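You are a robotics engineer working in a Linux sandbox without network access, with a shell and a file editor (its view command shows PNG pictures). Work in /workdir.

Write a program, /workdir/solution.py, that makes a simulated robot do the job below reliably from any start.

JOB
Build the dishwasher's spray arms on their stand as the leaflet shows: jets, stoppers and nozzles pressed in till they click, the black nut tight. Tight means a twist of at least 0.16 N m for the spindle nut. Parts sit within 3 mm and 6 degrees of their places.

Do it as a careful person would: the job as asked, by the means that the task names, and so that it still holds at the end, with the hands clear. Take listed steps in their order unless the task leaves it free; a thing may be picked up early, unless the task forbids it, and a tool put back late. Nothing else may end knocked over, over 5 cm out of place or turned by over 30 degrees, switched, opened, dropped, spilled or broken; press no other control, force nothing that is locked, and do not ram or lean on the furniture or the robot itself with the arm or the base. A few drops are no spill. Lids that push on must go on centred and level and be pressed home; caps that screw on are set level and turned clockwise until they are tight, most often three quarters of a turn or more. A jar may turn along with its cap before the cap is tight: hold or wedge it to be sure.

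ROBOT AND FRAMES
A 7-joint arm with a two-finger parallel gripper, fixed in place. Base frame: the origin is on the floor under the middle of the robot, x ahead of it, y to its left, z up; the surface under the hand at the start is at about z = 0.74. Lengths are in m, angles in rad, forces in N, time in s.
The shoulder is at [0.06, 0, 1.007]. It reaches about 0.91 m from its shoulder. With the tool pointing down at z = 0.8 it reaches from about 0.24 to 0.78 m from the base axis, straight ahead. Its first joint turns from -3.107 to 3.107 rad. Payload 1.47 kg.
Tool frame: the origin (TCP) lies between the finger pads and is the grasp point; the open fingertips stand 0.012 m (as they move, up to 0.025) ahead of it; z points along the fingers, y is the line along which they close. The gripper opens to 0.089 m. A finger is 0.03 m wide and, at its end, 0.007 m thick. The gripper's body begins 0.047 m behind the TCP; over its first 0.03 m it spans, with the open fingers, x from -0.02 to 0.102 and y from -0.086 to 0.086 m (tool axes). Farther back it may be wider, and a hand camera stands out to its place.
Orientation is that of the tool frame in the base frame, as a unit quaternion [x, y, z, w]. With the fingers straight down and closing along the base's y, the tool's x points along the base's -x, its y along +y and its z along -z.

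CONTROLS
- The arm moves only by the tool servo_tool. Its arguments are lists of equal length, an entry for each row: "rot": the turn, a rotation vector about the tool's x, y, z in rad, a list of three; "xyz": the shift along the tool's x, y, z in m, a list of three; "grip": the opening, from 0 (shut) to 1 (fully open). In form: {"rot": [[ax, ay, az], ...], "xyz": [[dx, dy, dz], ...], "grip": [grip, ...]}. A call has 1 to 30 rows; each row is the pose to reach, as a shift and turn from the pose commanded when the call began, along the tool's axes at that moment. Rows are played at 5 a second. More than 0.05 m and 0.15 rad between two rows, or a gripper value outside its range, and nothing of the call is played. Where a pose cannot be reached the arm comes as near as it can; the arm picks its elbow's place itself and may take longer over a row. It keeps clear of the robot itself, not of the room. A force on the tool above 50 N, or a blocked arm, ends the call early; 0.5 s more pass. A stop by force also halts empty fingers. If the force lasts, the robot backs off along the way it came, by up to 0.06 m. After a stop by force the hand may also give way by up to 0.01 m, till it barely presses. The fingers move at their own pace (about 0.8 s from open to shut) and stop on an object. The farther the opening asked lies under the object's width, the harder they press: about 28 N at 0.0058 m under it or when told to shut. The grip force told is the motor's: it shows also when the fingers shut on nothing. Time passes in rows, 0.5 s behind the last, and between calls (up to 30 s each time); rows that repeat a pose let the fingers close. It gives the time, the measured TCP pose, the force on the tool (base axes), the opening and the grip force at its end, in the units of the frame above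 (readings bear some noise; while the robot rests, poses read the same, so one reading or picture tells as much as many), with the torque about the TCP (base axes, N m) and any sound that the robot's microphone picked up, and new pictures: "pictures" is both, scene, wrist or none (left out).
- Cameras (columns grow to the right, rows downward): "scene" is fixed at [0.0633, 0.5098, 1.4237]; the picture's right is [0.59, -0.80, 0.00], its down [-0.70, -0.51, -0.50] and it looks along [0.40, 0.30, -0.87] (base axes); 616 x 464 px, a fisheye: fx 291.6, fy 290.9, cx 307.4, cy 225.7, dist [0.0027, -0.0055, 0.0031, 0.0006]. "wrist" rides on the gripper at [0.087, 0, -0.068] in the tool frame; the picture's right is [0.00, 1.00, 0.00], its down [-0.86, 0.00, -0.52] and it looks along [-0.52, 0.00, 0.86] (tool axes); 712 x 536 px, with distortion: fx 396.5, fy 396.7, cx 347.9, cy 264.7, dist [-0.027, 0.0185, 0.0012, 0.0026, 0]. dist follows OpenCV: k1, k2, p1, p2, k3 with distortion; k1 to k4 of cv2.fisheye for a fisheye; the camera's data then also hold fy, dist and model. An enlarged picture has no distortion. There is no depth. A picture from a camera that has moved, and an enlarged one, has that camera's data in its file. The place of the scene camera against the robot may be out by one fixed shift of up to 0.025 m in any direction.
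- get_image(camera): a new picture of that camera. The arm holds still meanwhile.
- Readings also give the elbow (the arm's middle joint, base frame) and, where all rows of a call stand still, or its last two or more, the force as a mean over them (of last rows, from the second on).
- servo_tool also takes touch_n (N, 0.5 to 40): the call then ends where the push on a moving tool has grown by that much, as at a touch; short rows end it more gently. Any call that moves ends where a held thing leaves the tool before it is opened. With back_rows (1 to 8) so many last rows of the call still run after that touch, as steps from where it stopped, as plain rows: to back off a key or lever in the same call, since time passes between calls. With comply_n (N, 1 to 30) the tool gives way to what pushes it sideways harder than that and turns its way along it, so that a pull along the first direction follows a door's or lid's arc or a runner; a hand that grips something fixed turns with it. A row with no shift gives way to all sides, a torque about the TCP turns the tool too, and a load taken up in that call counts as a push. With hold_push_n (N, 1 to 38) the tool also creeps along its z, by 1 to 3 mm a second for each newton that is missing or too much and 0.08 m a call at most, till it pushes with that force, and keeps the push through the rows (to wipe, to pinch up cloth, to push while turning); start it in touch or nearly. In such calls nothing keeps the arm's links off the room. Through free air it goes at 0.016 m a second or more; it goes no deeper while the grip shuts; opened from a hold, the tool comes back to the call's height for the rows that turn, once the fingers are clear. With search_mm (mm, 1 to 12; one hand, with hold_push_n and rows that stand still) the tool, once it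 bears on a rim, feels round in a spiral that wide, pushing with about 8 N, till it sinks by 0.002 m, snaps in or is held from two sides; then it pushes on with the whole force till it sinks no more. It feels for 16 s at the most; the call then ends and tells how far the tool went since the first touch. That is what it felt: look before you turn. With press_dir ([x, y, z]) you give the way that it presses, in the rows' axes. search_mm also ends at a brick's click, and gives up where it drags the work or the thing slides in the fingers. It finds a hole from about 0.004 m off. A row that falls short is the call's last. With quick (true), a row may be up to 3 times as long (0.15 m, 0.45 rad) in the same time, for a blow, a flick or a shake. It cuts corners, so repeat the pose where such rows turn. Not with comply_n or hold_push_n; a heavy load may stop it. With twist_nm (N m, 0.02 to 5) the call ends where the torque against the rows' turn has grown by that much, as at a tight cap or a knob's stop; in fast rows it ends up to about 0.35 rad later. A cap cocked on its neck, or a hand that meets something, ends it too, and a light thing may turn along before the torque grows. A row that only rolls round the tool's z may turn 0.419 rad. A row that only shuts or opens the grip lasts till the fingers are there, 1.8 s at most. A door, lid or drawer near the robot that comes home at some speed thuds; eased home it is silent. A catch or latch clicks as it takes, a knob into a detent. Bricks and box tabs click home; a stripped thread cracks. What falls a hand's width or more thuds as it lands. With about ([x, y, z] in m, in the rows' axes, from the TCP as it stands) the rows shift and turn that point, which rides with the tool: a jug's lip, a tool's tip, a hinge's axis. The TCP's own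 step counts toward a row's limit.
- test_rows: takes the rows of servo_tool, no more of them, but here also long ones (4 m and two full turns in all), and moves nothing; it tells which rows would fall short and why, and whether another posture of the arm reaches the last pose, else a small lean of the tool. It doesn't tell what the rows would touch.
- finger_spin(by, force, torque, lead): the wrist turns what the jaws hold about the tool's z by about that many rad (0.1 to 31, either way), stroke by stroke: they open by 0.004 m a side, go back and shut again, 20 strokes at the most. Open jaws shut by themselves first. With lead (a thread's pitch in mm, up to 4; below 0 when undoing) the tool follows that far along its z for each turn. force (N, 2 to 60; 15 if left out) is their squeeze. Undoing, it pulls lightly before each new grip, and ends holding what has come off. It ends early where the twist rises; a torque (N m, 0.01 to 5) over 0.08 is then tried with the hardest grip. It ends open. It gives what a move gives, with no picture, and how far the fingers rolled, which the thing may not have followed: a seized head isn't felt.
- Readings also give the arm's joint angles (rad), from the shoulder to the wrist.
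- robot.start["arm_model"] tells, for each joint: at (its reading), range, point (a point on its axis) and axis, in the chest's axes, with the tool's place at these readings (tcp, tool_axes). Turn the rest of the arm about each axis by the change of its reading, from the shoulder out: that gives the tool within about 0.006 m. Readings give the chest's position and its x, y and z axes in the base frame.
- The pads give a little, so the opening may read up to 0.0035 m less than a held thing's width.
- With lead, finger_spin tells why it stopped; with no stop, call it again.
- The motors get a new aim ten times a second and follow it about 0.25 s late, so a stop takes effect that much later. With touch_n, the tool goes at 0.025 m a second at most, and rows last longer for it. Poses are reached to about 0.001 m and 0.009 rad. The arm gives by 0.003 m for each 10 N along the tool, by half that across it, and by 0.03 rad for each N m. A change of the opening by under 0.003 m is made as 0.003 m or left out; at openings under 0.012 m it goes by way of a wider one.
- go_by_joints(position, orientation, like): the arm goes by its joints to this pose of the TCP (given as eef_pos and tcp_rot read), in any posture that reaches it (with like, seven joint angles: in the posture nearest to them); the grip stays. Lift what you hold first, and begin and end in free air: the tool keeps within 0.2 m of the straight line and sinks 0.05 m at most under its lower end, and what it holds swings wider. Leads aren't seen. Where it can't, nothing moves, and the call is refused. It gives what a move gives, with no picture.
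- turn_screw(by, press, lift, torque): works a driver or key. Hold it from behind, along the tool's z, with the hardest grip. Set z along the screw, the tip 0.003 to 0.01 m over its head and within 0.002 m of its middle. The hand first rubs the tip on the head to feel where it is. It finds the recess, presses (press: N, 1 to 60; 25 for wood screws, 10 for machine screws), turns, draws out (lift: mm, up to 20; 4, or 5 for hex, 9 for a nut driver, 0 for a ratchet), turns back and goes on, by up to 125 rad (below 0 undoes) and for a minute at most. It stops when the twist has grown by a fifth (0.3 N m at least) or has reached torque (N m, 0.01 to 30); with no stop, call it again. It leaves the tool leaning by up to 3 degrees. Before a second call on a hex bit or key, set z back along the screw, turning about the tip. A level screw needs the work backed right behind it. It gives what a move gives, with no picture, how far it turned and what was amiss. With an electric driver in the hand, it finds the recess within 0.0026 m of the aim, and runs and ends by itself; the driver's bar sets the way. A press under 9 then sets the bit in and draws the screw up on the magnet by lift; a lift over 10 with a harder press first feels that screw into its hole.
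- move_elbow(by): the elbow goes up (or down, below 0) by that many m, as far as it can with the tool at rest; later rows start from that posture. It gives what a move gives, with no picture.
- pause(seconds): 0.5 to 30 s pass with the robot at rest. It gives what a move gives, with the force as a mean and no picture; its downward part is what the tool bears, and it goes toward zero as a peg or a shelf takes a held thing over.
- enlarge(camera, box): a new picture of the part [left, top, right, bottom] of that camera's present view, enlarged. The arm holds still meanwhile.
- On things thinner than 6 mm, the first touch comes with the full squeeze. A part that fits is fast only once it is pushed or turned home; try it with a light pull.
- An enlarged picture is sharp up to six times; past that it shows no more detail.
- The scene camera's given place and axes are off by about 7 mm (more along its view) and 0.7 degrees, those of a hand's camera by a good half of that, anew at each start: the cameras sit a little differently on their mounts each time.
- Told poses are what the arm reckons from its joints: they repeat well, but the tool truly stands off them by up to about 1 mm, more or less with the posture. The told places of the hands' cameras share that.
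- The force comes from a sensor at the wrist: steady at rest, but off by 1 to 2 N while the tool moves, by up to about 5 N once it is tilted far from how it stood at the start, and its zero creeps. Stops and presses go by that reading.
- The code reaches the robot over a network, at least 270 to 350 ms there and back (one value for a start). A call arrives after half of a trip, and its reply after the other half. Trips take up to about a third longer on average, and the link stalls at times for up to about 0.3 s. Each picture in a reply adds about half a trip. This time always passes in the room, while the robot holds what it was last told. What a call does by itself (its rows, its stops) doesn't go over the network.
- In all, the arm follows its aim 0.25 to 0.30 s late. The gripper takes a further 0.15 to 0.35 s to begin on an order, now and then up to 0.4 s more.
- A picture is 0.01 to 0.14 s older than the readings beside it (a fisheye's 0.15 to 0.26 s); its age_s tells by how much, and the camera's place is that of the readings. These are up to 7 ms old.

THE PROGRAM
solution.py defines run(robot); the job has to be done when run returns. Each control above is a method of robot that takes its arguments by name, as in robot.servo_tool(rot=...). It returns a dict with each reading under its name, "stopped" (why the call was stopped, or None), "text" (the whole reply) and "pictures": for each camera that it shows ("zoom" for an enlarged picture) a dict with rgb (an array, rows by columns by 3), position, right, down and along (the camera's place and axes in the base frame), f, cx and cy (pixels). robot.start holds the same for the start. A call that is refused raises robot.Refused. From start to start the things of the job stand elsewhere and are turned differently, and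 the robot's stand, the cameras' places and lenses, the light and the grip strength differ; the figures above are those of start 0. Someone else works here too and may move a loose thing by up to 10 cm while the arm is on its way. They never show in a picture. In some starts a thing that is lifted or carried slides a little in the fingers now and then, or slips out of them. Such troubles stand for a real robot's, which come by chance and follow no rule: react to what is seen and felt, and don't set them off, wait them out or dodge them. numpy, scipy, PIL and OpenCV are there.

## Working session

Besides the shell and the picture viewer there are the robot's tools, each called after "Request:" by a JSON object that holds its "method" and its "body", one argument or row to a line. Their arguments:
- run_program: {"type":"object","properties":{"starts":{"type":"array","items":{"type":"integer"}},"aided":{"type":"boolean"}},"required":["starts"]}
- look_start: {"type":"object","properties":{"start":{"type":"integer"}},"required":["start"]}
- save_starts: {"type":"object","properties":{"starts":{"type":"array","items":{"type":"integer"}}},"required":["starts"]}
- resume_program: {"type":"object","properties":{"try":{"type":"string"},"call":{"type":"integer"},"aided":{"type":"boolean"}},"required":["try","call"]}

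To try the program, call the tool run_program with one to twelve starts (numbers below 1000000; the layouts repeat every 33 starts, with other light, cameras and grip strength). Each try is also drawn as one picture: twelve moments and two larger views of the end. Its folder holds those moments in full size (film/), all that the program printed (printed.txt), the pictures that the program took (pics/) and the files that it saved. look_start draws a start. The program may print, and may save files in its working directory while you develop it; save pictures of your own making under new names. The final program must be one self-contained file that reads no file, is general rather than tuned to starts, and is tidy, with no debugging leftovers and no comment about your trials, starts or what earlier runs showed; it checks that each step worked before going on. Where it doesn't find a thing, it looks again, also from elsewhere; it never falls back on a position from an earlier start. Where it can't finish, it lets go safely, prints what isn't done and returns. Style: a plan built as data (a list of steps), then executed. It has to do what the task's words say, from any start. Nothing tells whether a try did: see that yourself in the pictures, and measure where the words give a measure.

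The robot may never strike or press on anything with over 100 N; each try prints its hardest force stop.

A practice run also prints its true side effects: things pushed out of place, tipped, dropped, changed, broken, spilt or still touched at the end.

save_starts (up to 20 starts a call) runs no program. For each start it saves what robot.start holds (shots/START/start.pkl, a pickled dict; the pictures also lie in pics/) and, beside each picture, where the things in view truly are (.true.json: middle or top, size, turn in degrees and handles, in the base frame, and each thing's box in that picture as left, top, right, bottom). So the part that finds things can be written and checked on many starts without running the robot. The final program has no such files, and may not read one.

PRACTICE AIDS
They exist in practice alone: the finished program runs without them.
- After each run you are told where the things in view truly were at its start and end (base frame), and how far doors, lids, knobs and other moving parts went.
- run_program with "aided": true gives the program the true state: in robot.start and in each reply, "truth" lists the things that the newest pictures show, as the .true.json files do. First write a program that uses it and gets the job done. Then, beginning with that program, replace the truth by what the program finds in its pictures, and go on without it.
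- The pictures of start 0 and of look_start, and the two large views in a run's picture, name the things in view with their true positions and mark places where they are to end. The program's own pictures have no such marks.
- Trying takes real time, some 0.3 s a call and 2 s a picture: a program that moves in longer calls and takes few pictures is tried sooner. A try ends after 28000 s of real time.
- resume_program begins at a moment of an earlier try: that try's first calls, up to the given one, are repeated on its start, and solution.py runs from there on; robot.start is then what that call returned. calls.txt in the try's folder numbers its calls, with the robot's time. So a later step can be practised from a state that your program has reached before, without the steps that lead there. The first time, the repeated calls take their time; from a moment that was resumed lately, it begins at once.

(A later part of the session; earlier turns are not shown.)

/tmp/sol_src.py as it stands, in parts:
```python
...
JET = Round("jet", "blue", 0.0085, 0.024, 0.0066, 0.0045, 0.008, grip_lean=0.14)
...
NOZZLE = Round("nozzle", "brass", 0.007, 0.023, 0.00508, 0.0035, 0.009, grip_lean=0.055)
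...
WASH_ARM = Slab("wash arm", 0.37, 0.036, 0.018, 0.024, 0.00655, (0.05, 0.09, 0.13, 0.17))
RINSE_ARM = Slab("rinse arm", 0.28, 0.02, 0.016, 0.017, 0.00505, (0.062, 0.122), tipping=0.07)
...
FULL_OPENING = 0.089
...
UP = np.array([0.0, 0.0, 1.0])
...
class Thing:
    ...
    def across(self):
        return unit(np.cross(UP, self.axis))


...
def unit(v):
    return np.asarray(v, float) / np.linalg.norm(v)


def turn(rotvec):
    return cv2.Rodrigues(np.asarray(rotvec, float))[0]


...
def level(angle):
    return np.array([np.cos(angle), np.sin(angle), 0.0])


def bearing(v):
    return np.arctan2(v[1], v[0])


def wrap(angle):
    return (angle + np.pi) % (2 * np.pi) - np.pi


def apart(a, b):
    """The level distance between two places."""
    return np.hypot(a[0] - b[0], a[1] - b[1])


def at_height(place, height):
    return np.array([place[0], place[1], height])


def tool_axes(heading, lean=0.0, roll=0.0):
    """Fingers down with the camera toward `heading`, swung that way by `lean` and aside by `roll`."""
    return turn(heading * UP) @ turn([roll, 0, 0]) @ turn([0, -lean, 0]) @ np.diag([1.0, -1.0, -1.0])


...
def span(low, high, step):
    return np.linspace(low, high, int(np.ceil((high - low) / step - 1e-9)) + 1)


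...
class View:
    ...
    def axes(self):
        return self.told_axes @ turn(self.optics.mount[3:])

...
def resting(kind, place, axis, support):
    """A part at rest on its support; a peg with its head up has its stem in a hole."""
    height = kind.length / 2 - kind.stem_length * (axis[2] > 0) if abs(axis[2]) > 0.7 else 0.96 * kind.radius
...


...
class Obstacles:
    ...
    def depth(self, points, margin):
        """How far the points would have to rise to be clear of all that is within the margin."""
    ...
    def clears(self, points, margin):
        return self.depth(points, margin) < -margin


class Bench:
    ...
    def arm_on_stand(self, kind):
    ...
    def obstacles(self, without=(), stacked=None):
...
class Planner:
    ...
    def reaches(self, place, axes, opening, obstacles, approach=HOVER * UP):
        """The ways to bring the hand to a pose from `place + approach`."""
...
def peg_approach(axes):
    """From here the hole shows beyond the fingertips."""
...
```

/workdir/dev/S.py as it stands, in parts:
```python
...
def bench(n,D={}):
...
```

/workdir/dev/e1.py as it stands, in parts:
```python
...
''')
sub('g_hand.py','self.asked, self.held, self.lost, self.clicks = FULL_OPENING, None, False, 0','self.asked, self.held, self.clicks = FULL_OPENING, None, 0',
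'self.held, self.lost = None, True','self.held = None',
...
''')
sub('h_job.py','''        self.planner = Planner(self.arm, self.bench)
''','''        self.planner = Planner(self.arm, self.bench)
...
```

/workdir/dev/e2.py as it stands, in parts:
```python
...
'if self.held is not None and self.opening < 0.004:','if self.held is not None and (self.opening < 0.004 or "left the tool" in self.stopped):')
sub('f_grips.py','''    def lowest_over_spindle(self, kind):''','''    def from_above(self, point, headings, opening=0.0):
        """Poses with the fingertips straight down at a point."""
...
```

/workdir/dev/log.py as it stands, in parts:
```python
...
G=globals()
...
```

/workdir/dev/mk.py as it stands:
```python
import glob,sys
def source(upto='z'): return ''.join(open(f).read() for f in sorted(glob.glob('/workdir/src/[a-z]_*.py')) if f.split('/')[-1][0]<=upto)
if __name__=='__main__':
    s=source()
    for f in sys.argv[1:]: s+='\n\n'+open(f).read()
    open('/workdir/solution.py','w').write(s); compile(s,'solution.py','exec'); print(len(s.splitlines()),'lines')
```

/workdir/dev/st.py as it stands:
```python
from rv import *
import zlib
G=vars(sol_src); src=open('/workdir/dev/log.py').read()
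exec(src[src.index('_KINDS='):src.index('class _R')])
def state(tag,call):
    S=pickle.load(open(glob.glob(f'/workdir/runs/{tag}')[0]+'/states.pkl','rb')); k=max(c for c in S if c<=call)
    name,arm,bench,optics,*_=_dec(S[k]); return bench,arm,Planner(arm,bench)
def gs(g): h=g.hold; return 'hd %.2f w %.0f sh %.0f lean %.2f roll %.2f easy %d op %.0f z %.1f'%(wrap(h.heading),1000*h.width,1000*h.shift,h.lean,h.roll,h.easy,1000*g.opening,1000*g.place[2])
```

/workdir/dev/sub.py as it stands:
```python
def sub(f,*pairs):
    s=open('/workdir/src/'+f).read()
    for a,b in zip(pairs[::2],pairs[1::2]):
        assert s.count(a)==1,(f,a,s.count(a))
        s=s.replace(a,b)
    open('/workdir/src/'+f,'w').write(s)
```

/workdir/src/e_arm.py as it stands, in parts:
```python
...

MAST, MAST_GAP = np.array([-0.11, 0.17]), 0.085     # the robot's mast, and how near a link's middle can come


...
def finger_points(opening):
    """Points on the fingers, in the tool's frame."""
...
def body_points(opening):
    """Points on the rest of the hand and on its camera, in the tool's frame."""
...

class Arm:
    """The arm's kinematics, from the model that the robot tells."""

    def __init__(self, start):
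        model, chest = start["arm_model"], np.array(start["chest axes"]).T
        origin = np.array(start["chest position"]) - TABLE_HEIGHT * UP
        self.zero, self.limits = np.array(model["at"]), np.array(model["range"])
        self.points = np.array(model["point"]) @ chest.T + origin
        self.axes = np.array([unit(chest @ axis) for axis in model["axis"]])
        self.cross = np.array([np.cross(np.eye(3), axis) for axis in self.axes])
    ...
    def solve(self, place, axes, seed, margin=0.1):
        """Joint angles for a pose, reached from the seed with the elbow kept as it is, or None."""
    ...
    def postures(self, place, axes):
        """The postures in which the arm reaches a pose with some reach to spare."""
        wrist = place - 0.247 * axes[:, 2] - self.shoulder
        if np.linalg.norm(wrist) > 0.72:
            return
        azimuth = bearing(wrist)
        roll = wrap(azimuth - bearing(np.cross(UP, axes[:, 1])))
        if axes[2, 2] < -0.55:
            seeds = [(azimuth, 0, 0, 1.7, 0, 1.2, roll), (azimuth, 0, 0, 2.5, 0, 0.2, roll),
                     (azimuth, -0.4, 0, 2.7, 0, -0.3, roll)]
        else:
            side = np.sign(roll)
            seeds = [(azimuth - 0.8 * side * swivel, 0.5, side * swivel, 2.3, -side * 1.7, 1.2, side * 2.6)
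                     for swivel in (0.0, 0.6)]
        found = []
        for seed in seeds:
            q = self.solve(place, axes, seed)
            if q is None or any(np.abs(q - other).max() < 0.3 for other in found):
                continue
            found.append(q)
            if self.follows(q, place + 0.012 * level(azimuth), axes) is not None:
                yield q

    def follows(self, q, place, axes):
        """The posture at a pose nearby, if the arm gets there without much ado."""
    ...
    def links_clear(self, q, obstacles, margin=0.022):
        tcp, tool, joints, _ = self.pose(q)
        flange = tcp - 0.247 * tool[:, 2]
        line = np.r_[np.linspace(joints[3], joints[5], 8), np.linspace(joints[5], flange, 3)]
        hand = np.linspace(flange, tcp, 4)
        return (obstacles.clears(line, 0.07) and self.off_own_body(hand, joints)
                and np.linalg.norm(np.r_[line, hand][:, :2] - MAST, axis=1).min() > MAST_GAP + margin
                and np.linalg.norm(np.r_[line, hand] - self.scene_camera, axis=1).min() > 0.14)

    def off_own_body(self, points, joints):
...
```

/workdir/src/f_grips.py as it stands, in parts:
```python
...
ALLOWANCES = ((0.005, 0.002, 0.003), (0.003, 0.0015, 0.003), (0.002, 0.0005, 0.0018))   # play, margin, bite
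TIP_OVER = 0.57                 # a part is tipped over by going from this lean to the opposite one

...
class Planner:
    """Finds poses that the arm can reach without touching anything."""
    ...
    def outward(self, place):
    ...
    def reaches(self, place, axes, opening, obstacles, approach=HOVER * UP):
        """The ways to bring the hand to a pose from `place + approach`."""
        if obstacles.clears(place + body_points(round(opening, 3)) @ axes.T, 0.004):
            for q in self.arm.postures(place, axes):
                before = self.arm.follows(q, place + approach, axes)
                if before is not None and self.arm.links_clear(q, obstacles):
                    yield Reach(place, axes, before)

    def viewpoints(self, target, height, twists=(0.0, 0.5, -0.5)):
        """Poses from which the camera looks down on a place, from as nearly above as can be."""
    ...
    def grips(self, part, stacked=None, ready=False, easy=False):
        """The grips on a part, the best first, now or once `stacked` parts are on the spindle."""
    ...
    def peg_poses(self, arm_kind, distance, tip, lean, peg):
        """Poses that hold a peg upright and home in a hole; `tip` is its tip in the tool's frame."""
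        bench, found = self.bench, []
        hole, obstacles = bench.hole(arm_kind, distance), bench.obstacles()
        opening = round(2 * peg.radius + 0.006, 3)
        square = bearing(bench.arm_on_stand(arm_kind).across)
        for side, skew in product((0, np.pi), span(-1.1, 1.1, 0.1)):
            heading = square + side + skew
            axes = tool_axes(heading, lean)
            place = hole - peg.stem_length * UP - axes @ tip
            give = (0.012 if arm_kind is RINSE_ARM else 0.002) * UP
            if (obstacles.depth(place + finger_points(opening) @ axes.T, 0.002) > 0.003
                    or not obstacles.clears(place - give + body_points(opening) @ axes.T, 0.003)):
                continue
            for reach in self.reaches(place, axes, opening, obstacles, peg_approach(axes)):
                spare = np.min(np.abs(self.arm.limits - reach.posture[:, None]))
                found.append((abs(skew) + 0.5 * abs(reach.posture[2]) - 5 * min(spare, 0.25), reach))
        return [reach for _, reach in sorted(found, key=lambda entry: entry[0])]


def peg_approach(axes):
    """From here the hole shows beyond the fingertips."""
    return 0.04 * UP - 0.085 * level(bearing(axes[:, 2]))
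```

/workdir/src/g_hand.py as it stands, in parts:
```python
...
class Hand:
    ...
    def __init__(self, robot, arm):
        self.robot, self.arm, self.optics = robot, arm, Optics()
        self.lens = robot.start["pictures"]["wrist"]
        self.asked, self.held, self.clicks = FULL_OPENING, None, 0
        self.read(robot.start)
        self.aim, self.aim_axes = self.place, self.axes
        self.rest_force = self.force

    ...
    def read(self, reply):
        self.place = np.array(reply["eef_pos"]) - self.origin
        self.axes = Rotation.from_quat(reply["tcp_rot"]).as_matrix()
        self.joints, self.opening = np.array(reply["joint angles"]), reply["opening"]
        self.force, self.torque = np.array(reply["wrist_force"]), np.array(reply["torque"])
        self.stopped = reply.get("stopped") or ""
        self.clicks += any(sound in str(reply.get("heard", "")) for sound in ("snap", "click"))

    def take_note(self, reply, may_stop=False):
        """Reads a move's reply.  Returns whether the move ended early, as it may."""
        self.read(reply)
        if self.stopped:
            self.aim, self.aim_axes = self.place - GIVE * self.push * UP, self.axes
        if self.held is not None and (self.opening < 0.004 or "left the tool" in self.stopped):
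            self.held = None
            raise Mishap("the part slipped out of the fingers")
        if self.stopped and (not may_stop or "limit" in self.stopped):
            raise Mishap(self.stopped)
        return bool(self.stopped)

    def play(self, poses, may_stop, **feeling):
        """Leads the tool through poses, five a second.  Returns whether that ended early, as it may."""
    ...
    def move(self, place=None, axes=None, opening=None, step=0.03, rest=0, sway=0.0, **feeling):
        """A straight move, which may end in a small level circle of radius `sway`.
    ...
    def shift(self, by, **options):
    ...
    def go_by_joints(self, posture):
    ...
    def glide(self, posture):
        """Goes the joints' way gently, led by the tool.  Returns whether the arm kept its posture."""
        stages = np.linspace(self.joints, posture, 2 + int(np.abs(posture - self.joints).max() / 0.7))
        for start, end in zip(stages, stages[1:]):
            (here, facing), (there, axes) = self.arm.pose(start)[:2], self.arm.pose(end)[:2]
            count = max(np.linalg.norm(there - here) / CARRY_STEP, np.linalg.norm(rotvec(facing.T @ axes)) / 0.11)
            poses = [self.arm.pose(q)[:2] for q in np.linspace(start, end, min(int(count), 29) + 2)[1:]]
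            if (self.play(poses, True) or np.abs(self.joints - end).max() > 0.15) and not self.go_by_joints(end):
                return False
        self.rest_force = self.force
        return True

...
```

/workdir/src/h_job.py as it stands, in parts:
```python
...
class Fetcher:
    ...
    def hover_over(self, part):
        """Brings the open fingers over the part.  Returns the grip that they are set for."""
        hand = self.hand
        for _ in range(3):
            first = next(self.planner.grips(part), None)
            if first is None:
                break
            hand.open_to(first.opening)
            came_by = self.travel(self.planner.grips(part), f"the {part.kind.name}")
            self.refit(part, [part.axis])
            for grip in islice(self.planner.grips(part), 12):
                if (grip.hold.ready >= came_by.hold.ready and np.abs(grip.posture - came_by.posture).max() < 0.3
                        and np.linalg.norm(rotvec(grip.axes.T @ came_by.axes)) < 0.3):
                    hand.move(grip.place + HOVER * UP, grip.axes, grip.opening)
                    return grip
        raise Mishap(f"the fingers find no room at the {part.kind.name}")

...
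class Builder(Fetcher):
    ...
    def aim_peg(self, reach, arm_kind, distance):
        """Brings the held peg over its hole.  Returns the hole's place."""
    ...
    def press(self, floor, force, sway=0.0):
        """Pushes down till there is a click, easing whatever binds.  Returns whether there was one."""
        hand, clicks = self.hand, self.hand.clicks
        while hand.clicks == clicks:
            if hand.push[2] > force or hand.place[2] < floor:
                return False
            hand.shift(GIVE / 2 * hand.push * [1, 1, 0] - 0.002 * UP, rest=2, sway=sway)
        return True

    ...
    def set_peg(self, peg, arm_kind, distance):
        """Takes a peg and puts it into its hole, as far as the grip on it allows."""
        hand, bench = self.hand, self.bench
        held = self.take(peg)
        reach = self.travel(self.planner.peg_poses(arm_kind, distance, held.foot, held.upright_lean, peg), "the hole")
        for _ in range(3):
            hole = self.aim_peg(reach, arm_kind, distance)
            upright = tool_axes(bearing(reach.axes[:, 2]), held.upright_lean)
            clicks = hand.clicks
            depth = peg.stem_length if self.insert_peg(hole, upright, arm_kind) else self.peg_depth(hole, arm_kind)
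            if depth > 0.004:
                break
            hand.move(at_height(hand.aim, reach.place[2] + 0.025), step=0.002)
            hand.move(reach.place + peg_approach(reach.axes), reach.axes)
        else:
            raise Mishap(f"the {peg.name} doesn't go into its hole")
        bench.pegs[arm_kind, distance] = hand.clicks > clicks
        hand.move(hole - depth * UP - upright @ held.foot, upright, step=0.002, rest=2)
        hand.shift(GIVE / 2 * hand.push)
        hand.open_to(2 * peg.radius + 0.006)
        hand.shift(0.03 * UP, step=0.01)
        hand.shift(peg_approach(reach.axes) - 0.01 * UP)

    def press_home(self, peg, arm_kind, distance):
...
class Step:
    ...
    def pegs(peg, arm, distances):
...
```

View /workdir/runs/039_start69/sc.png

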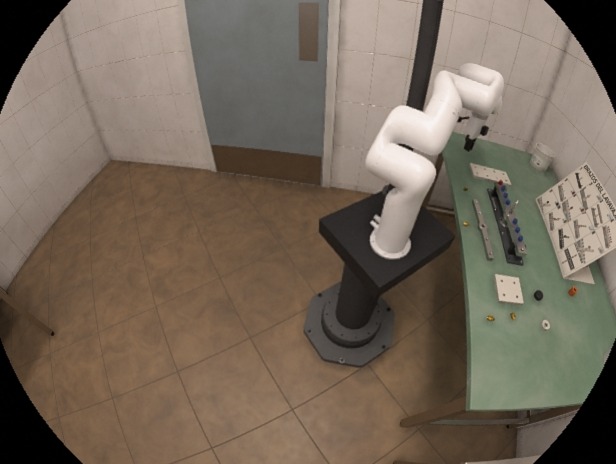

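```bash
cd /workdir/dev; export OMP_NUM_THREADS=1; cat ../runs/03[678]*/log.txt | grep -E "^[0-9]+    (servo_tool|go_by|finger_spin)" | sed -E 's/^[0-9]+ +//; s/[0-9]+/N/g' | cut -c1-90 | sort | uniq -c | sort -rn | head -20
python3 - <<'E'
from sub import sub
sub('e_arm.py','''MAST, MAST_GAP = np.array([-0.11, 0.17]), 0.085     # the robot's mast, and how near a link's middle can come
''','''MAST = np.array([-0.11, 0.17])  # where the robot's own mast stands
''',
'''        return (obstacles.clears(line, 0.07) and self.off_own_body(hand, joints)
                and np.linalg.norm(np.r_[line, hand][:, :2] - MAST, axis=1).min() > MAST_GAP + margin
''','''        return (obstacles.clears(line, 0.07) and self.off_own_body(hand, joints)
                and off_mast(np.linspace(self.shoulder, joints[3], 6), 0.115 + margin)
                and off_mast(np.r_[line, hand], 0.085 + margin)
''',
'''class Arm:
''','''def off_mast(points, gap):
    return np.linalg.norm(points[:, :2] - MAST, axis=1).min() > gap


class Arm:
''',
'''            seeds = [(azimuth, 0, 0, 1.7, 0, 1.2, roll), (azimuth, 0, 0, 2.5, 0, 0.2, roll),
                     (azimuth, -0.4, 0, 2.7, 0, -0.3, roll)]
''','''            swivel = np.clip(2.5 * (azimuth - 1.55), 0.0, 0.8)      # takes the elbow away from the mast
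            seeds = [(azimuth - 0.8 * swivel, pitch, swivel, elbow, 0, bend, roll)
                     for pitch, elbow, bend in ((0.0, 1.7, 1.2), (0.0, 2.5, 0.2), (-0.4, 2.7, -0.3))]
''')
sub('f_grips.py','''                if before is not None and self.arm.links_clear(q, obstacles):''','''                if before is not None and all(self.arm.links_clear(end, obstacles) for end in (q, before)):''')
sub('g_hand.py','''Returns whether the arm kept its posture."""''','''Returns whether the tool got there."""''',
'''            if (self.play(poses, True) or np.abs(self.joints - end).max() > 0.15) and not self.go_by_joints(end):
                return False
''','''            fell_short = self.play(poses, True)
            if fell_short or np.abs(self.joints - end).max() > 0.35:
                if not self.go_by_joints(end) and fell_short:
                    return False
''')
E
cat > t2.py <<'E'
from st import *
for tag,call in (('038_start69',113),('036_start2',290)):
    b,arm,pl=state(tag,call)
    for p in b.parts:
        if pl.outward(p.centre)>1.5:
            g=next(pl.grips(p),None); print(p.kind.name,p.centre,g and (gs(g),g.posture.round(2)), next(pl.viewpoints(p.centre,.26)).posture.round(2))
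    for kind,peg in ((WASH_ARM,JET),(RINSE_ARM,NOZZLE)):
        b.stacked=2 if kind is WASH_ARM else 6
        lean=np.pi/2-peg.grip_lean
        tip=np.array([-0.015-0.003-peg.stem_length,0,0.02])
        print(tag,kind.name,[len(pl.peg_poses(kind,s*d,tip,lean,peg)) for d in kind.holes for s in (-1,1)])
for n in range(33,66):
    b,arm,pl=bench(n); b.slabs.pop(WASH_ARM); b.parts=[]; out=[]
    for kind,peg in ((WASH_ARM,JET),(RINSE_ARM,NOZZLE)):
        b.stacked=2 if kind is WASH_ARM else 6
        if kind is RINSE_ARM: b.slabs.pop(RINSE_ARM); b.pegs={(WASH_ARM,s*d):True for d in WASH_ARM.holes for s in (1,-1)}
        lean=np.pi/2-peg.grip_lean; tip=np.array([-0.015-0.003-peg.stem_length,0,0.02])
        out+=[len(pl.peg_poses(kind,s*d,tip,lean,peg)) for d in kind.holes for s in (-1,1)]
    if min(out)<8: print(n%33,out,flush=True)
E
timeout 500 python3 t2.py
```

```text
    274 servo_tool snap 
     21 finger_spin None the twist at the wrist rose to the torque asked for
      4 servo_tool None stopped in row N: the held thing left the tool; the commanded pose is 
      3 servo_tool thud stopped in row N: the held thing left the tool; the commanded pose is 
      3 go_by_joints thud the held thing left the tool; the commanded pose is now the measured o
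      1 servo_tool thud, thud 
      1 servo_tool pop 
      1 servo_tool None stopped in row N: the arm was blocked (arm near the robot's body); the
      1 go_by_joints None the held thing left the tool; the commanded pose is now the measured o
      1 go_by_joints None the arm was blocked (arm near the robot's body); the commanded pose is
stopper [0.0374 0.5598 0.0082] ('hd -1.94 w 17 sh -15 lean -0.14 roll 0.00 easy 1 op 27 z 27.8', array([ 1.4 ,  0.36,  0.25,  2.04, -0.25,  0.63, -2.52])) [ 1.46  0.03  0.15  2.47 -0.02  0.1   0.02]
jet [-0.0094  0.4869  0.0082] ('hd 1.67 w 24 sh 0 lean 0.00 roll 0.00 easy 1 op 34 z 26.2', array([ 1.32,  0.29,  0.4 ,  2.13, -0.17,  0.74,  0.16])) [ 1.38 -0.19  0.4   2.69  0.37  0.09 -0.28]
jet [-0.0056  0.5179  0.0082] ('hd 1.78 w 17 sh -15 lean -0.14 roll 0.00 easy 1 op 27 z 27.8', array([ 1.37,  0.52,  0.38,  1.77, -0.23,  1.04,  0.08])) [ 1.36 -0.09  0.36  2.6   0.16  0.08 -0.12]
nozzle [0.0318 0.4577 0.0115] ('hd 1.28 w 14 sh 0 lean -0.57 roll 0.00 easy 1 op 24 z 29.2', array([1.55, 0.61, 0.  , 1.6 , 0.14, 1.49, 0.22])) [ 1.49 -0.3   0.2   2.81  0.28  0.09 -0.2 ]
stopper [-0.0877  0.665   0.0082] ('hd -1.73 w 17 sh -15 lean -0.14 roll 0.00 easy 1 op 21 z 27.9', array([ 1.34,  0.84,  0.67,  1.42, -0.67,  0.97, -2.37])) [ 1.2   0.45  0.59  1.96 -0.67  0.31  0.48]
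038_start69 wash arm [10, 9, 14, 17, 13, 18, 11, 14]
038_start69 rinse arm [16, 10, 18, 16]
stopper [0.039  0.4589 0.0082] ('hd -2.71 w 17 sh -15 lean -0.14 roll 0.00 easy 1 op 27 z 27.8', array([ 1.26,  0.16,  0.43,  2.32, -0.33,  0.66, -1.62])) [ 1.5  -0.3   0.16  2.81  0.22  0.09 -0.16]
036_start2 wash arm [4, 3, 11, 10, 11, 12, 12, 15]
036_start2 rinse arm [20, 10, 11, 18]
1 [17, 17, 22, 22, 26, 26, 28, 28, 28, 4, 46, 10]
2 [9, 7, 11, 12, 12, 15, 13, 17, 20, 10, 9, 14]
4 [7, 11, 13, 18, 16, 22, 12, 24, 26, 12, 17, 16]
6 [7, 11, 13, 18, 16, 22, 12, 24, 26, 12, 18, 16]
7 [7, 11, 14, 18, 16, 22, 12, 24, 26, 12, 18, 16]
8 [19, 20, 22, 23, 28, 26, 28, 28, 28, 2, 50, 8]
9 [7, 11, 14, 18, 17, 22, 12, 24, 26, 12, 18, 16]
11 [19, 20, 22, 24, 27, 28, 28, 30, 28, 2, 48, 8]
14 [7, 11, 14, 18, 16, 22, 12, 24, 26, 12, 18, 16]
15 [8, 3, 17, 10, 21, 13, 22, 16, 25, 12, 17, 20]
23 [9, 7, 11, 12, 12, 15, 13, 17, 20, 10, 9, 18]
24 [19, 20, 22, 24, 26, 28, 28, 29, 28, 2, 50, 8]
31 [7, 11, 14, 18, 17, 22, 12, 24, 26, 12, 18, 16]
```

```bash
cd /workdir/dev; export OMP_NUM_THREADS=1; cat > t2.py <<'E'
from st import *
rng=np.random.default_rng(0)
def foot(pl,b,kind):
    p=resting(kind,at_height(pl.arm.shoulder,0)+.45*level(pl.outward(b.stand.centre)-.9),level(pl.outward(b.stand.centre)-.9),0)
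    sl,b.slabs=b.slabs,{}; g=next(pl.grips(p)); b.slabs=sl; ip=np.array([1,0,1])
    c=(p.centre-g.place)@g.axes*ip; a=unit(p.axis@g.axes*ip); return c-a*kind.length/2,np.arctan2(a[0],-a[2])
for n in (34,35,41,44,48,57,37,56):
    b,arm,pl=bench(n); b.slabs.pop(WASH_ARM); parts=b.parts; b.parts=[p for p in parts if p.kind not in (JET,)]
    b.stacked=2; tip,lean=foot(pl,b,JET); b.pegs={(WASH_ARM,-.05):True}
    print(n%33,'wash',[[round(wrap(2*(bearing(r.axes[:,2])-bearing(b.stand.across)))/2,1) for r in pl.peg_poses(WASH_ARM,d,tip,lean,JET)] for d in (-.05,.05)])
    b.slabs.pop(RINSE_ARM); b.parts=[]; b.stacked=6; b.pegs={(WASH_ARM,s*d):True for d in WASH_ARM.holes for s in (1,-1)}
    tip,lean=foot(pl,b,NOZZLE)
    for d in (.062,.122):
        out=[]
        for off in (-.1,-.05,0,.05,.1):
            b.rinse_axis=turn(off*UP)@b.stand.across; out.append(len(pl.peg_poses(RINSE_ARM,d,tip,lean,NOZZLE)))
        b.rinse_axis=None
        print('   rinse',d,out,[round(wrap(2*(bearing(r.axes[:,2])-bearing(b.stand.axis)))/2,1) for r in pl.peg_poses(RINSE_ARM,d,tip,lean,NOZZLE)],flush=True)
E
timeout 500 python3 t2.py | sed 's/np.float64//g; s/[()]//g'
```

```text
1 wash [[-0.7, -0.6, -0.8, -0.5, -0.6, -0.5, -0.7, -0.4, 0.7, -0.8, 0.7, -0.3, 0.6, -0.2, 0.5, 0.4], [0.7, 0.6, 0.8, 0.5, 0.6, 0.5, 0.7, 0.4, 0.8, 0.3, -0.6, 0.2, -0.5, -0.4, -0.3]]
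   rinse 0.062 [4, 4, 4, 4, 4] [0.0, 0.0, 0.0, 0.0]
   rinse 0.122 [12, 12, 10, 12, 12] [-0.1, -0.2, 0.2, -0.3, 0.3, -0.1, 0.2, -0.2, 0.3, -0.3]
2 wash [[-0.6, -0.7, -0.5, -0.4, -0.8, -0.3, -0.2, -0.1, 0.7], [-0.6, -0.5, -0.4, 0.8, 0.7, 0.6]]
   rinse 0.062 [8, 10, 8, 10, 8] [0.0, 0.0, 0.1, 0.2, 0.0, 0.0, 0.1, 0.2]
   rinse 0.122 [16, 16, 14, 16, 14] [0.0, -0.1, 0.1, 0.2, -0.2, 0.0, 0.3, -0.3, 0.1, -0.1, 0.2, -0.2, -0.3, 0.3]
8 wash [[-0.6, -0.7, -0.8, -0.5, -0.5, -0.6, 0.7, -0.4, -0.7, 0.7, 0.6, -0.3, -0.8, 0.6, 0.5, -0.2, 0.4, -0.1, 0.3], [0.6, 0.7, 0.5, 0.5, 0.8, 0.4, 0.6, 0.4, 0.7, 0.3, 0.8, -0.6, 0.2, -0.5, 0.1, -0.4, -0.3]]
   rinse 0.062 [2, 4, 2, 4, 4] [0.0, 0.0]
   rinse 0.122 [10, 10, 8, 12, 10] [0.2, -0.2, 0.3, -0.3, -0.2, 0.2, 0.3, -0.3]
11 wash [[0.7, -0.7, -0.8, 0.6, 0.6, -0.6, -0.6, 0.5, -0.7, 0.7, 0.5, -0.5, -0.8, 0.4, -0.4, 0.3, -0.3, 0.2, -0.2], [0.5, 0.6, 0.4, 0.4, 0.7, 0.3, 0.5, 0.8, 0.3, 0.2, 0.6, 0.7, 0.1, 0.8, 0.0, -0.6, -0.5, -0.4]]
   rinse 0.062 [4, 4, 2, 4, 2] [-0.0, -0.0]
   rinse 0.122 [10, 12, 8, 10, 10] [0.1, 0.2, 0.3, -0.3, 0.1, 0.2, -0.3, 0.3]
15 wash [[-0.7, -0.8, -0.6, -0.7, -0.8, -0.6, -0.5, -0.4], [0.8]]
   rinse 0.062 [12, 16, 12, 16, 12] [0.0, -0.0, 0.1, -0.1, 0.2, -0.0, 0.0, 0.3, -0.1, 0.1, 0.2, 0.3]
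   rinse 0.122 [20, 21, 20, 20, 22] [0.0, -0.0, -0.1, 0.1, 0.1, 0.2, -0.2, 0.2, -0.0, 0.0, 0.3, -0.3, 0.1, 0.1, -0.1, 0.2, -0.2, 0.2, -0.3, 0.3]
24 wash [[0.7, -0.7, -0.8, 0.6, 0.6, -0.6, -0.6, -0.7, 0.7, 0.5, 0.5, -0.5, -0.8, 0.4, -0.4, 0.3, -0.3, 0.2, -0.2], [0.5, 0.6, 0.4, 0.4, 0.7, 0.3, 0.5, 0.8, 0.3, 0.6, 0.2, 0.7, 0.1, 0.8, 0.0, -0.6, -0.5, -0.4]]
   rinse 0.062 [2, 4, 2, 4, 2] [-0.0, -0.0]
   rinse 0.122 [10, 12, 8, 10, 10] [0.1, 0.2, 0.3, -0.3, 0.1, 0.2, -0.3, 0.3]
4 wash [[-0.8, 0.7, -0.7, 0.6, -0.6], [0.7, 0.6, 0.8, 0.8, 0.7, 0.6, 0.5, 0.4, 0.3, 0.2]]
   rinse 0.062 [12, 12, 12, 12, 12] [-0.0, 0.0, -0.1, 0.1, -0.2, 0.0, -0.0, -0.3, 0.1, -0.1, -0.2, -0.3]
   rinse 0.122 [20, 20, 16, 20, 20] [-0.0, 0.1, -0.1, -0.1, 0.2, -0.2, -0.0, -0.3, 0.3, -0.1, -0.1, 0.1, 0.2, -0.2, 0.3, -0.3]
23 wash [[-0.6, -0.7, -0.5, -0.4, -0.8, -0.3, -0.2, -0.1, 0.7], [-0.6, -0.5, -0.4, 0.8, 0.7, 0.6]]
   rinse 0.062 [10, 12, 10, 12, 12] [0.0, 0.0, 0.1, 0.2, 0.0, 0.0, 0.3, 0.1, 0.2, 0.3]
   rinse 0.122 [20, 18, 18, 18, 18] [0.0, 0.1, -0.1, 0.1, -0.2, 0.2, 0.2, 0.0, 0.3, -0.3, 0.1, 0.1, -0.1, 0.2, 0.2, -0.2, -0.3, 0.3]
```

```bash
cd /workdir/dev; export OMP_NUM_THREADS=1; cat > t3.py <<'E'
from st import *
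exec(open('t2.py').read().split('for n in')[0].split('\n',1)[1])
rng=np.random.default_rng(0)
def why(b,arm,pl,kind,d,tip,lean,peg):
    hole,ob=b.hole(kind,d),b.obstacles(); op=round(2*peg.radius+.006,3); sq=bearing(b.arm_on_stand(kind).across)
    for side in (0,np.pi):
      row=[]
      for skew in span(-1.1,1.1,.1):
        axes=tool_axes(sq+side+skew,lean); place=hole-peg.stem_length*UP-axes@tip; give=(0.012 if kind is RINSE_ARM else .002)*UP
        if ob.depth(place+finger_points(op)@axes.T,.002)>.003: row.append('f'); continue
        if not ob.clears(place-give+body_points(op)@axes.T,.003): row.append('b'); continue
        n=len(list(pl.reaches(place,axes,op,ob,peg_approach(axes))))
        if n: row.append(str(n)); continue
        qs=[q for q in (arm.solve(place,axes,rng.uniform(arm.limits[:,0].clip(-3,3),arm.limits[:,1].clip(-3,3))) for _ in range(25)) if q is not None]
        ok=[q for q in qs if arm.links_clear(q,ob) and (bq:=arm.follows(q,place+peg_approach(axes),axes)) is not None and arm.links_clear(bq,ob)]
        row.append('S' if ok else 'l' if qs else 'k')
        if ok and abs(skew*10)%3<.5: print('      ',round(skew,1),[q.round(1).tolist() for q in ok[:2]])
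      print('  ',kind.name,d,' '.join(row))
for n in (48,37,44):
    b,arm,pl=bench(n); b.slabs.pop(WASH_ARM); b.parts=[]; print(n%33,b.stand.centre,bearing(b.stand.across))
    b.stacked=2; tip,lean=foot(pl,b,JET); b.pegs={(WASH_ARM,-.05):True}
    if n!=44:
        for d in (-.05,.05): why(b,arm,pl,WASH_ARM,d,tip,lean,JET)
    else:
        b.slabs.pop(RINSE_ARM); b.stacked=6; b.pegs={(WASH_ARM,s*d):True for d in WASH_ARM.holes for s in (1,-1)}
        tip,lean=foot(pl,b,NOZZLE); why(b,arm,pl,RINSE_ARM,.062,tip,lean,NOZZLE)
print(arm.limits.T)
E
timeout 550 python3 t3.py
```

```text
15 [0.4894 0.0492 0.004 ] -0.000999969587509006
       -0.3 [[-1.0, 1.5, 1.0, 2.8, 3.0, 2.1, 2.0], [-1.0, 1.6, 1.0, 2.8, 2.8, 2.1, 1.8]]
   wash arm -0.05 b b b 2 2 2 1 1 S S l l l l l l l l S f f f f
   wash arm -0.05 f f f f l l l b b b b b b b b b b b k k b b b
       0.6 [[-2.1, 1.7, 1.3, 2.7, 1.0, -0.1, -2.9]]
   wash arm 0.05 f f f f b l l l l l l l l l l l S S S 1 b b b
   wash arm 0.05 b b b l l l k k b b b b b b b b b l b f f f f
4 [0.4159 0.2762 0.004 ] 0.7831043818759351
   wash arm -0.05 b b b 1 1 1 S S l l l l l l l S l 1 1 f f f f
   wash arm -0.05 f f f f k k k k b b b b b b b k k k l l b b b
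       -0.6 [[-0.8, 1.3, 1.0, 2.8, 3.0, 1.8, 2.0]]
       0.0 [[2.2, -1.6, -2.3, 2.8, -0.7, -1.1, -1.4]]
   wash arm 0.05 f f f f b S l l l l l S S 1 1 1 1 2 2 2 b b b
   wash arm 0.05 b b b k k k k k b b b b b b b k k l b f f f f
11 [0.4883 0.3444 0.004 ] 0.7851466725271115
   rinse arm 0.062 f f f f b b b b b b b l k k k k k k k b b b b
   rinse arm 0.062 b b b b b k k k k l l 2 b b b b b b b f f f f
[[-3.0543 -2.0246 -3.0543 -0.0524 -3.0543 -1.6581 -3.0543]
 [ 3.0543  2.0595  3.0543  3.1591  3.0543  3.1067  3.0543]]
```

```bash
cd /workdir/dev; export OMP_NUM_THREADS=1; cat > t4.py <<'E'
from st import *
exec(open('t2.py').read().split('for n in')[0].split('\n',1)[1])
print(sorted((round(apart(bench(n)[0].stand.centre,np.array([.06,0])),2),round(float(bench(n)[0].stand.across@(bench(n)[0].stand.centre-[.06,0,0])),2),n%33) for n in range(33,66)))
for n,dx in ((48,0),(48,-.02),(37,0),(35,0)):
    b,arm,pl=bench(n); b.slabs.pop(WASH_ARM); b.parts=[]; b.stand.centre=b.stand.centre+dx*b.stand.across
    b.stacked=2; tip,lean=foot(pl,b,JET); b.pegs={(WASH_ARM,-.05):True}
    for back in (.085,.05,.02):
        sol_src.peg_approach=lambda axes:0.04*UP-back*level(bearing(axes[:,2]))
        print(n%33,dx,back,[len(pl.peg_poses(WASH_ARM,d,tip,lean,JET)) for d in (-.05,.05,-.09,.09,-.13,.13)])
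E
timeout 550 python3 t4.py | sed 's/np.float64//g'
```

```text
[((0.43), 0.43, 15), ((0.45), 0.45, 4), ((0.45), 0.45, 5), ((0.45), 0.45, 6), ((0.45), 0.45, 7), ((0.45), 0.45, 9), ((0.45), 0.45, 13), ((0.45), 0.45, 14), ((0.45), 0.45, 17), ((0.45), 0.45, 18), ((0.45), 0.45, 20), ((0.45), 0.45, 26), ((0.45), 0.45, 28), ((0.45), 0.45, 31), ((0.45), 0.45, 32), ((0.46), 0.45, 2), ((0.46), 0.45, 10), ((0.46), 0.45, 19), ((0.46), 0.45, 21), ((0.46), 0.45, 23), ((0.47), 0.45, 12), ((0.48), 0.45, 29), ((0.49), 0.45, 3), ((0.49), 0.48, 16), ((0.5), 0.5, 0), ((0.5), 0.5, 22), ((0.5), 0.5, 27), ((0.5), 0.5, 30), ((0.53), 0.53, 1), ((0.55), 0.43, 25), ((0.55), 0.55, 8), ((0.55), 0.55, 11), ((0.55), 0.55, 24)]
15 0 0.085 [8, 1, 17, 10, 20, 12]
15 0 0.05 [8, 1, 17, 14, 20, 12]
15 0 0.02 [8, 4, 17, 17, 21, 16]
15 -0.02 0.085 [5, 0, 14, 7, 19, 9]
15 -0.02 0.05 [5, 2, 14, 11, 19, 11]
15 -0.02 0.02 [7, 4, 16, 17, 19, 17]
4 0 0.085 [5, 10, 11, 18, 13, 22]
4 0 0.05 [5, 11, 13, 18, 15, 24]
4 0 0.02 [7, 12, 17, 20, 19, 28]
2 0 0.085 [9, 6, 10, 10, 11, 14]
2 0 0.05 [10, 6, 13, 12, 15, 16]
2 0 0.02 [15, 6, 16, 12, 17, 18]
```

```bash
cd /workdir/dev; export OMP_NUM_THREADS=1; python3 - <<'E'
from sub import sub
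sub('f_grips.py','''            for reach in self.reaches(place, axes, opening, obstacles, peg_approach(axes)):
                spare = np.min(np.abs(self.arm.limits - reach.posture[:, None]))
                found.append((abs(skew) + 0.5 * abs(reach.posture[2]) - 5 * min(spare, 0.25), reach))
        return [reach for _, reach in sorted(found, key=lambda entry: entry[0])]


def peg_approach(axes):
    """From here the hole shows beyond the fingertips."""
    return 0.04 * UP - 0.085 * level(bearing(axes[:, 2]))
''','''            for back in PEG_STANDOFFS:
                for reach in self.reaches(place, axes, opening, obstacles, 0.04 * UP - back * level(heading)):
                    spare = np.min(np.abs(self.arm.limits - reach.posture[:, None]))
                    cost = abs(skew) + 0.5 * abs(reach.posture[2]) - 5 * min(spare, 0.25) - 10 * back
                    found.append((cost, reach))
        return [reach for _, reach in sorted(found, key=lambda entry: entry[0])]
''',
'''TIP_OVER = 0.57 ''','''PEG_STANDOFFS = (0.085, 0.0)    # from these the hole shows beyond the fingertips, or between the fingers
TIP_OVER = 0.57 ''')
sub('h_job.py','''        for _ in range(3):
            hole = self.aim_peg(reach, arm_kind, distance)
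''','''        standoff = hand.aim
        for _ in range(3):
            hole = self.aim_peg(reach, arm_kind, distance)
''','''            hand.move(reach.place + peg_approach(reach.axes), reach.axes)
''','''            hand.move(standoff, reach.axes)
''','''        hand.shift(peg_approach(reach.axes) - 0.01 * UP)
''','''        hand.move(standoff + 0.02 * UP)
''')
sub('g_hand.py','''        if self.stopped and (not may_stop or "limit" in self.stopped):''','''        if self.stopped and (not may_stop or "limit" in self.stopped or "blocked" in self.stopped):''')
E
grep -h "limit\|force" ../runs/0[0-3]*/log.txt 2>/dev/null | grep -i "stopped\|ended" | sed -E 's/^[0-9]+ +//; s/[0-9.]+/N/g' | cut -c1-110 | sort | uniq -c | sort -rn | head -5; grep -h -B3 -A3 "pop" ../runs/03[678]*/log.txt | cut -c1-150
cat > x5.py <<'E'
_run0=_run
def _run(robot):
    if robot.start['pictures']['scene']['position'][1]<0 and abs(robot.start['eef_pos'][0]*1000)%2<1: G['PEG_STANDOFFS']=(0.0,); print('STEEP')
    _run0(robot)
E
python3 - <<'E'
s=open('/workdir/dev/x5.py').read()
s='''_pp=Planner.peg_poses
def _pp2(s,kind,d,*a):
    G['PEG_STANDOFFS']=(0.0,) if d in (0.05,-0.05,0.13,-0.062) else (0.085,0.0)
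    return _pp(s,kind,d,*a)
Planner.peg_poses=_pp2
'''
open('/workdir/dev/x5.py','w').write(s)
E
python3 mk.py log.py x5.py
```

```text
     19 servo_tool None stopped in row N: the force on the tool changed by as much as was aske
408     mv [504.3 235.1  75.6] d [1.1 0.1 7. ] F [-3.6 -1.7 14.5] T [-0.43  0.12 -0.56] o 16.4 
409    servo_tool snap 
409     mv [504.1 235.3  74.5] d [1.4 0.6 7.9] F [-2.5 -2.6 17.1] T [-0.35  0.22 -0.57] o 16.4 
410    servo_tool pop 
410     mv [504.2 235.4  75. ] d [ 0.4  0.3 -0.6] F [-0.2  0.1  0.7] T [-0.63  0.12 -0.59] o 16.4 
412    servo_tool snap 
414 STEP press a stopper into the wash arm at -0.170 m 699s
2259 lines
```

```bash
cd /workdir/dev; export OMP_NUM_THREADS=1; python3 - <<'E'
from sub import sub
sub('g_hand.py','''        self.clicks += any(sound in str(reply.get("heard", "")) for sound in ("snap", "click"))
''','''        heard = str(reply.get("heard", ""))
        self.clicks += heard.count("snap") + heard.count("click") - heard.count("pop")
''','''        self.asked, self.held, self.clicks = FULL_OPENING, None, 0
''','''        self.asked, self.held = FULL_OPENING, None
        self.clicks = 0             # catches heard to take, less those heard to let go
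''')
sub('h_job.py','''        while hand.clicks == clicks:''','''        while hand.clicks <= clicks:''',
'''        bench.pegs[arm_kind, distance] = hand.clicks > clicks
        hand.move(hole - depth * UP - upright @ held.foot, upright, step=0.002, rest=2)
''','''        bench.pegs[arm_kind, distance] = False
        hand.move(hole - (depth + 0.0015) * UP - upright @ held.foot, upright, step=0.002, rest=2)
''','''        hand.move(standoff + 0.02 * UP)
''','''        hand.move(standoff + 0.02 * UP)
        bench.pegs[arm_kind, distance] = hand.clicks > clicks
''')
E
python3 mk.py log.py x5.py
```

```text
2262 lines
```

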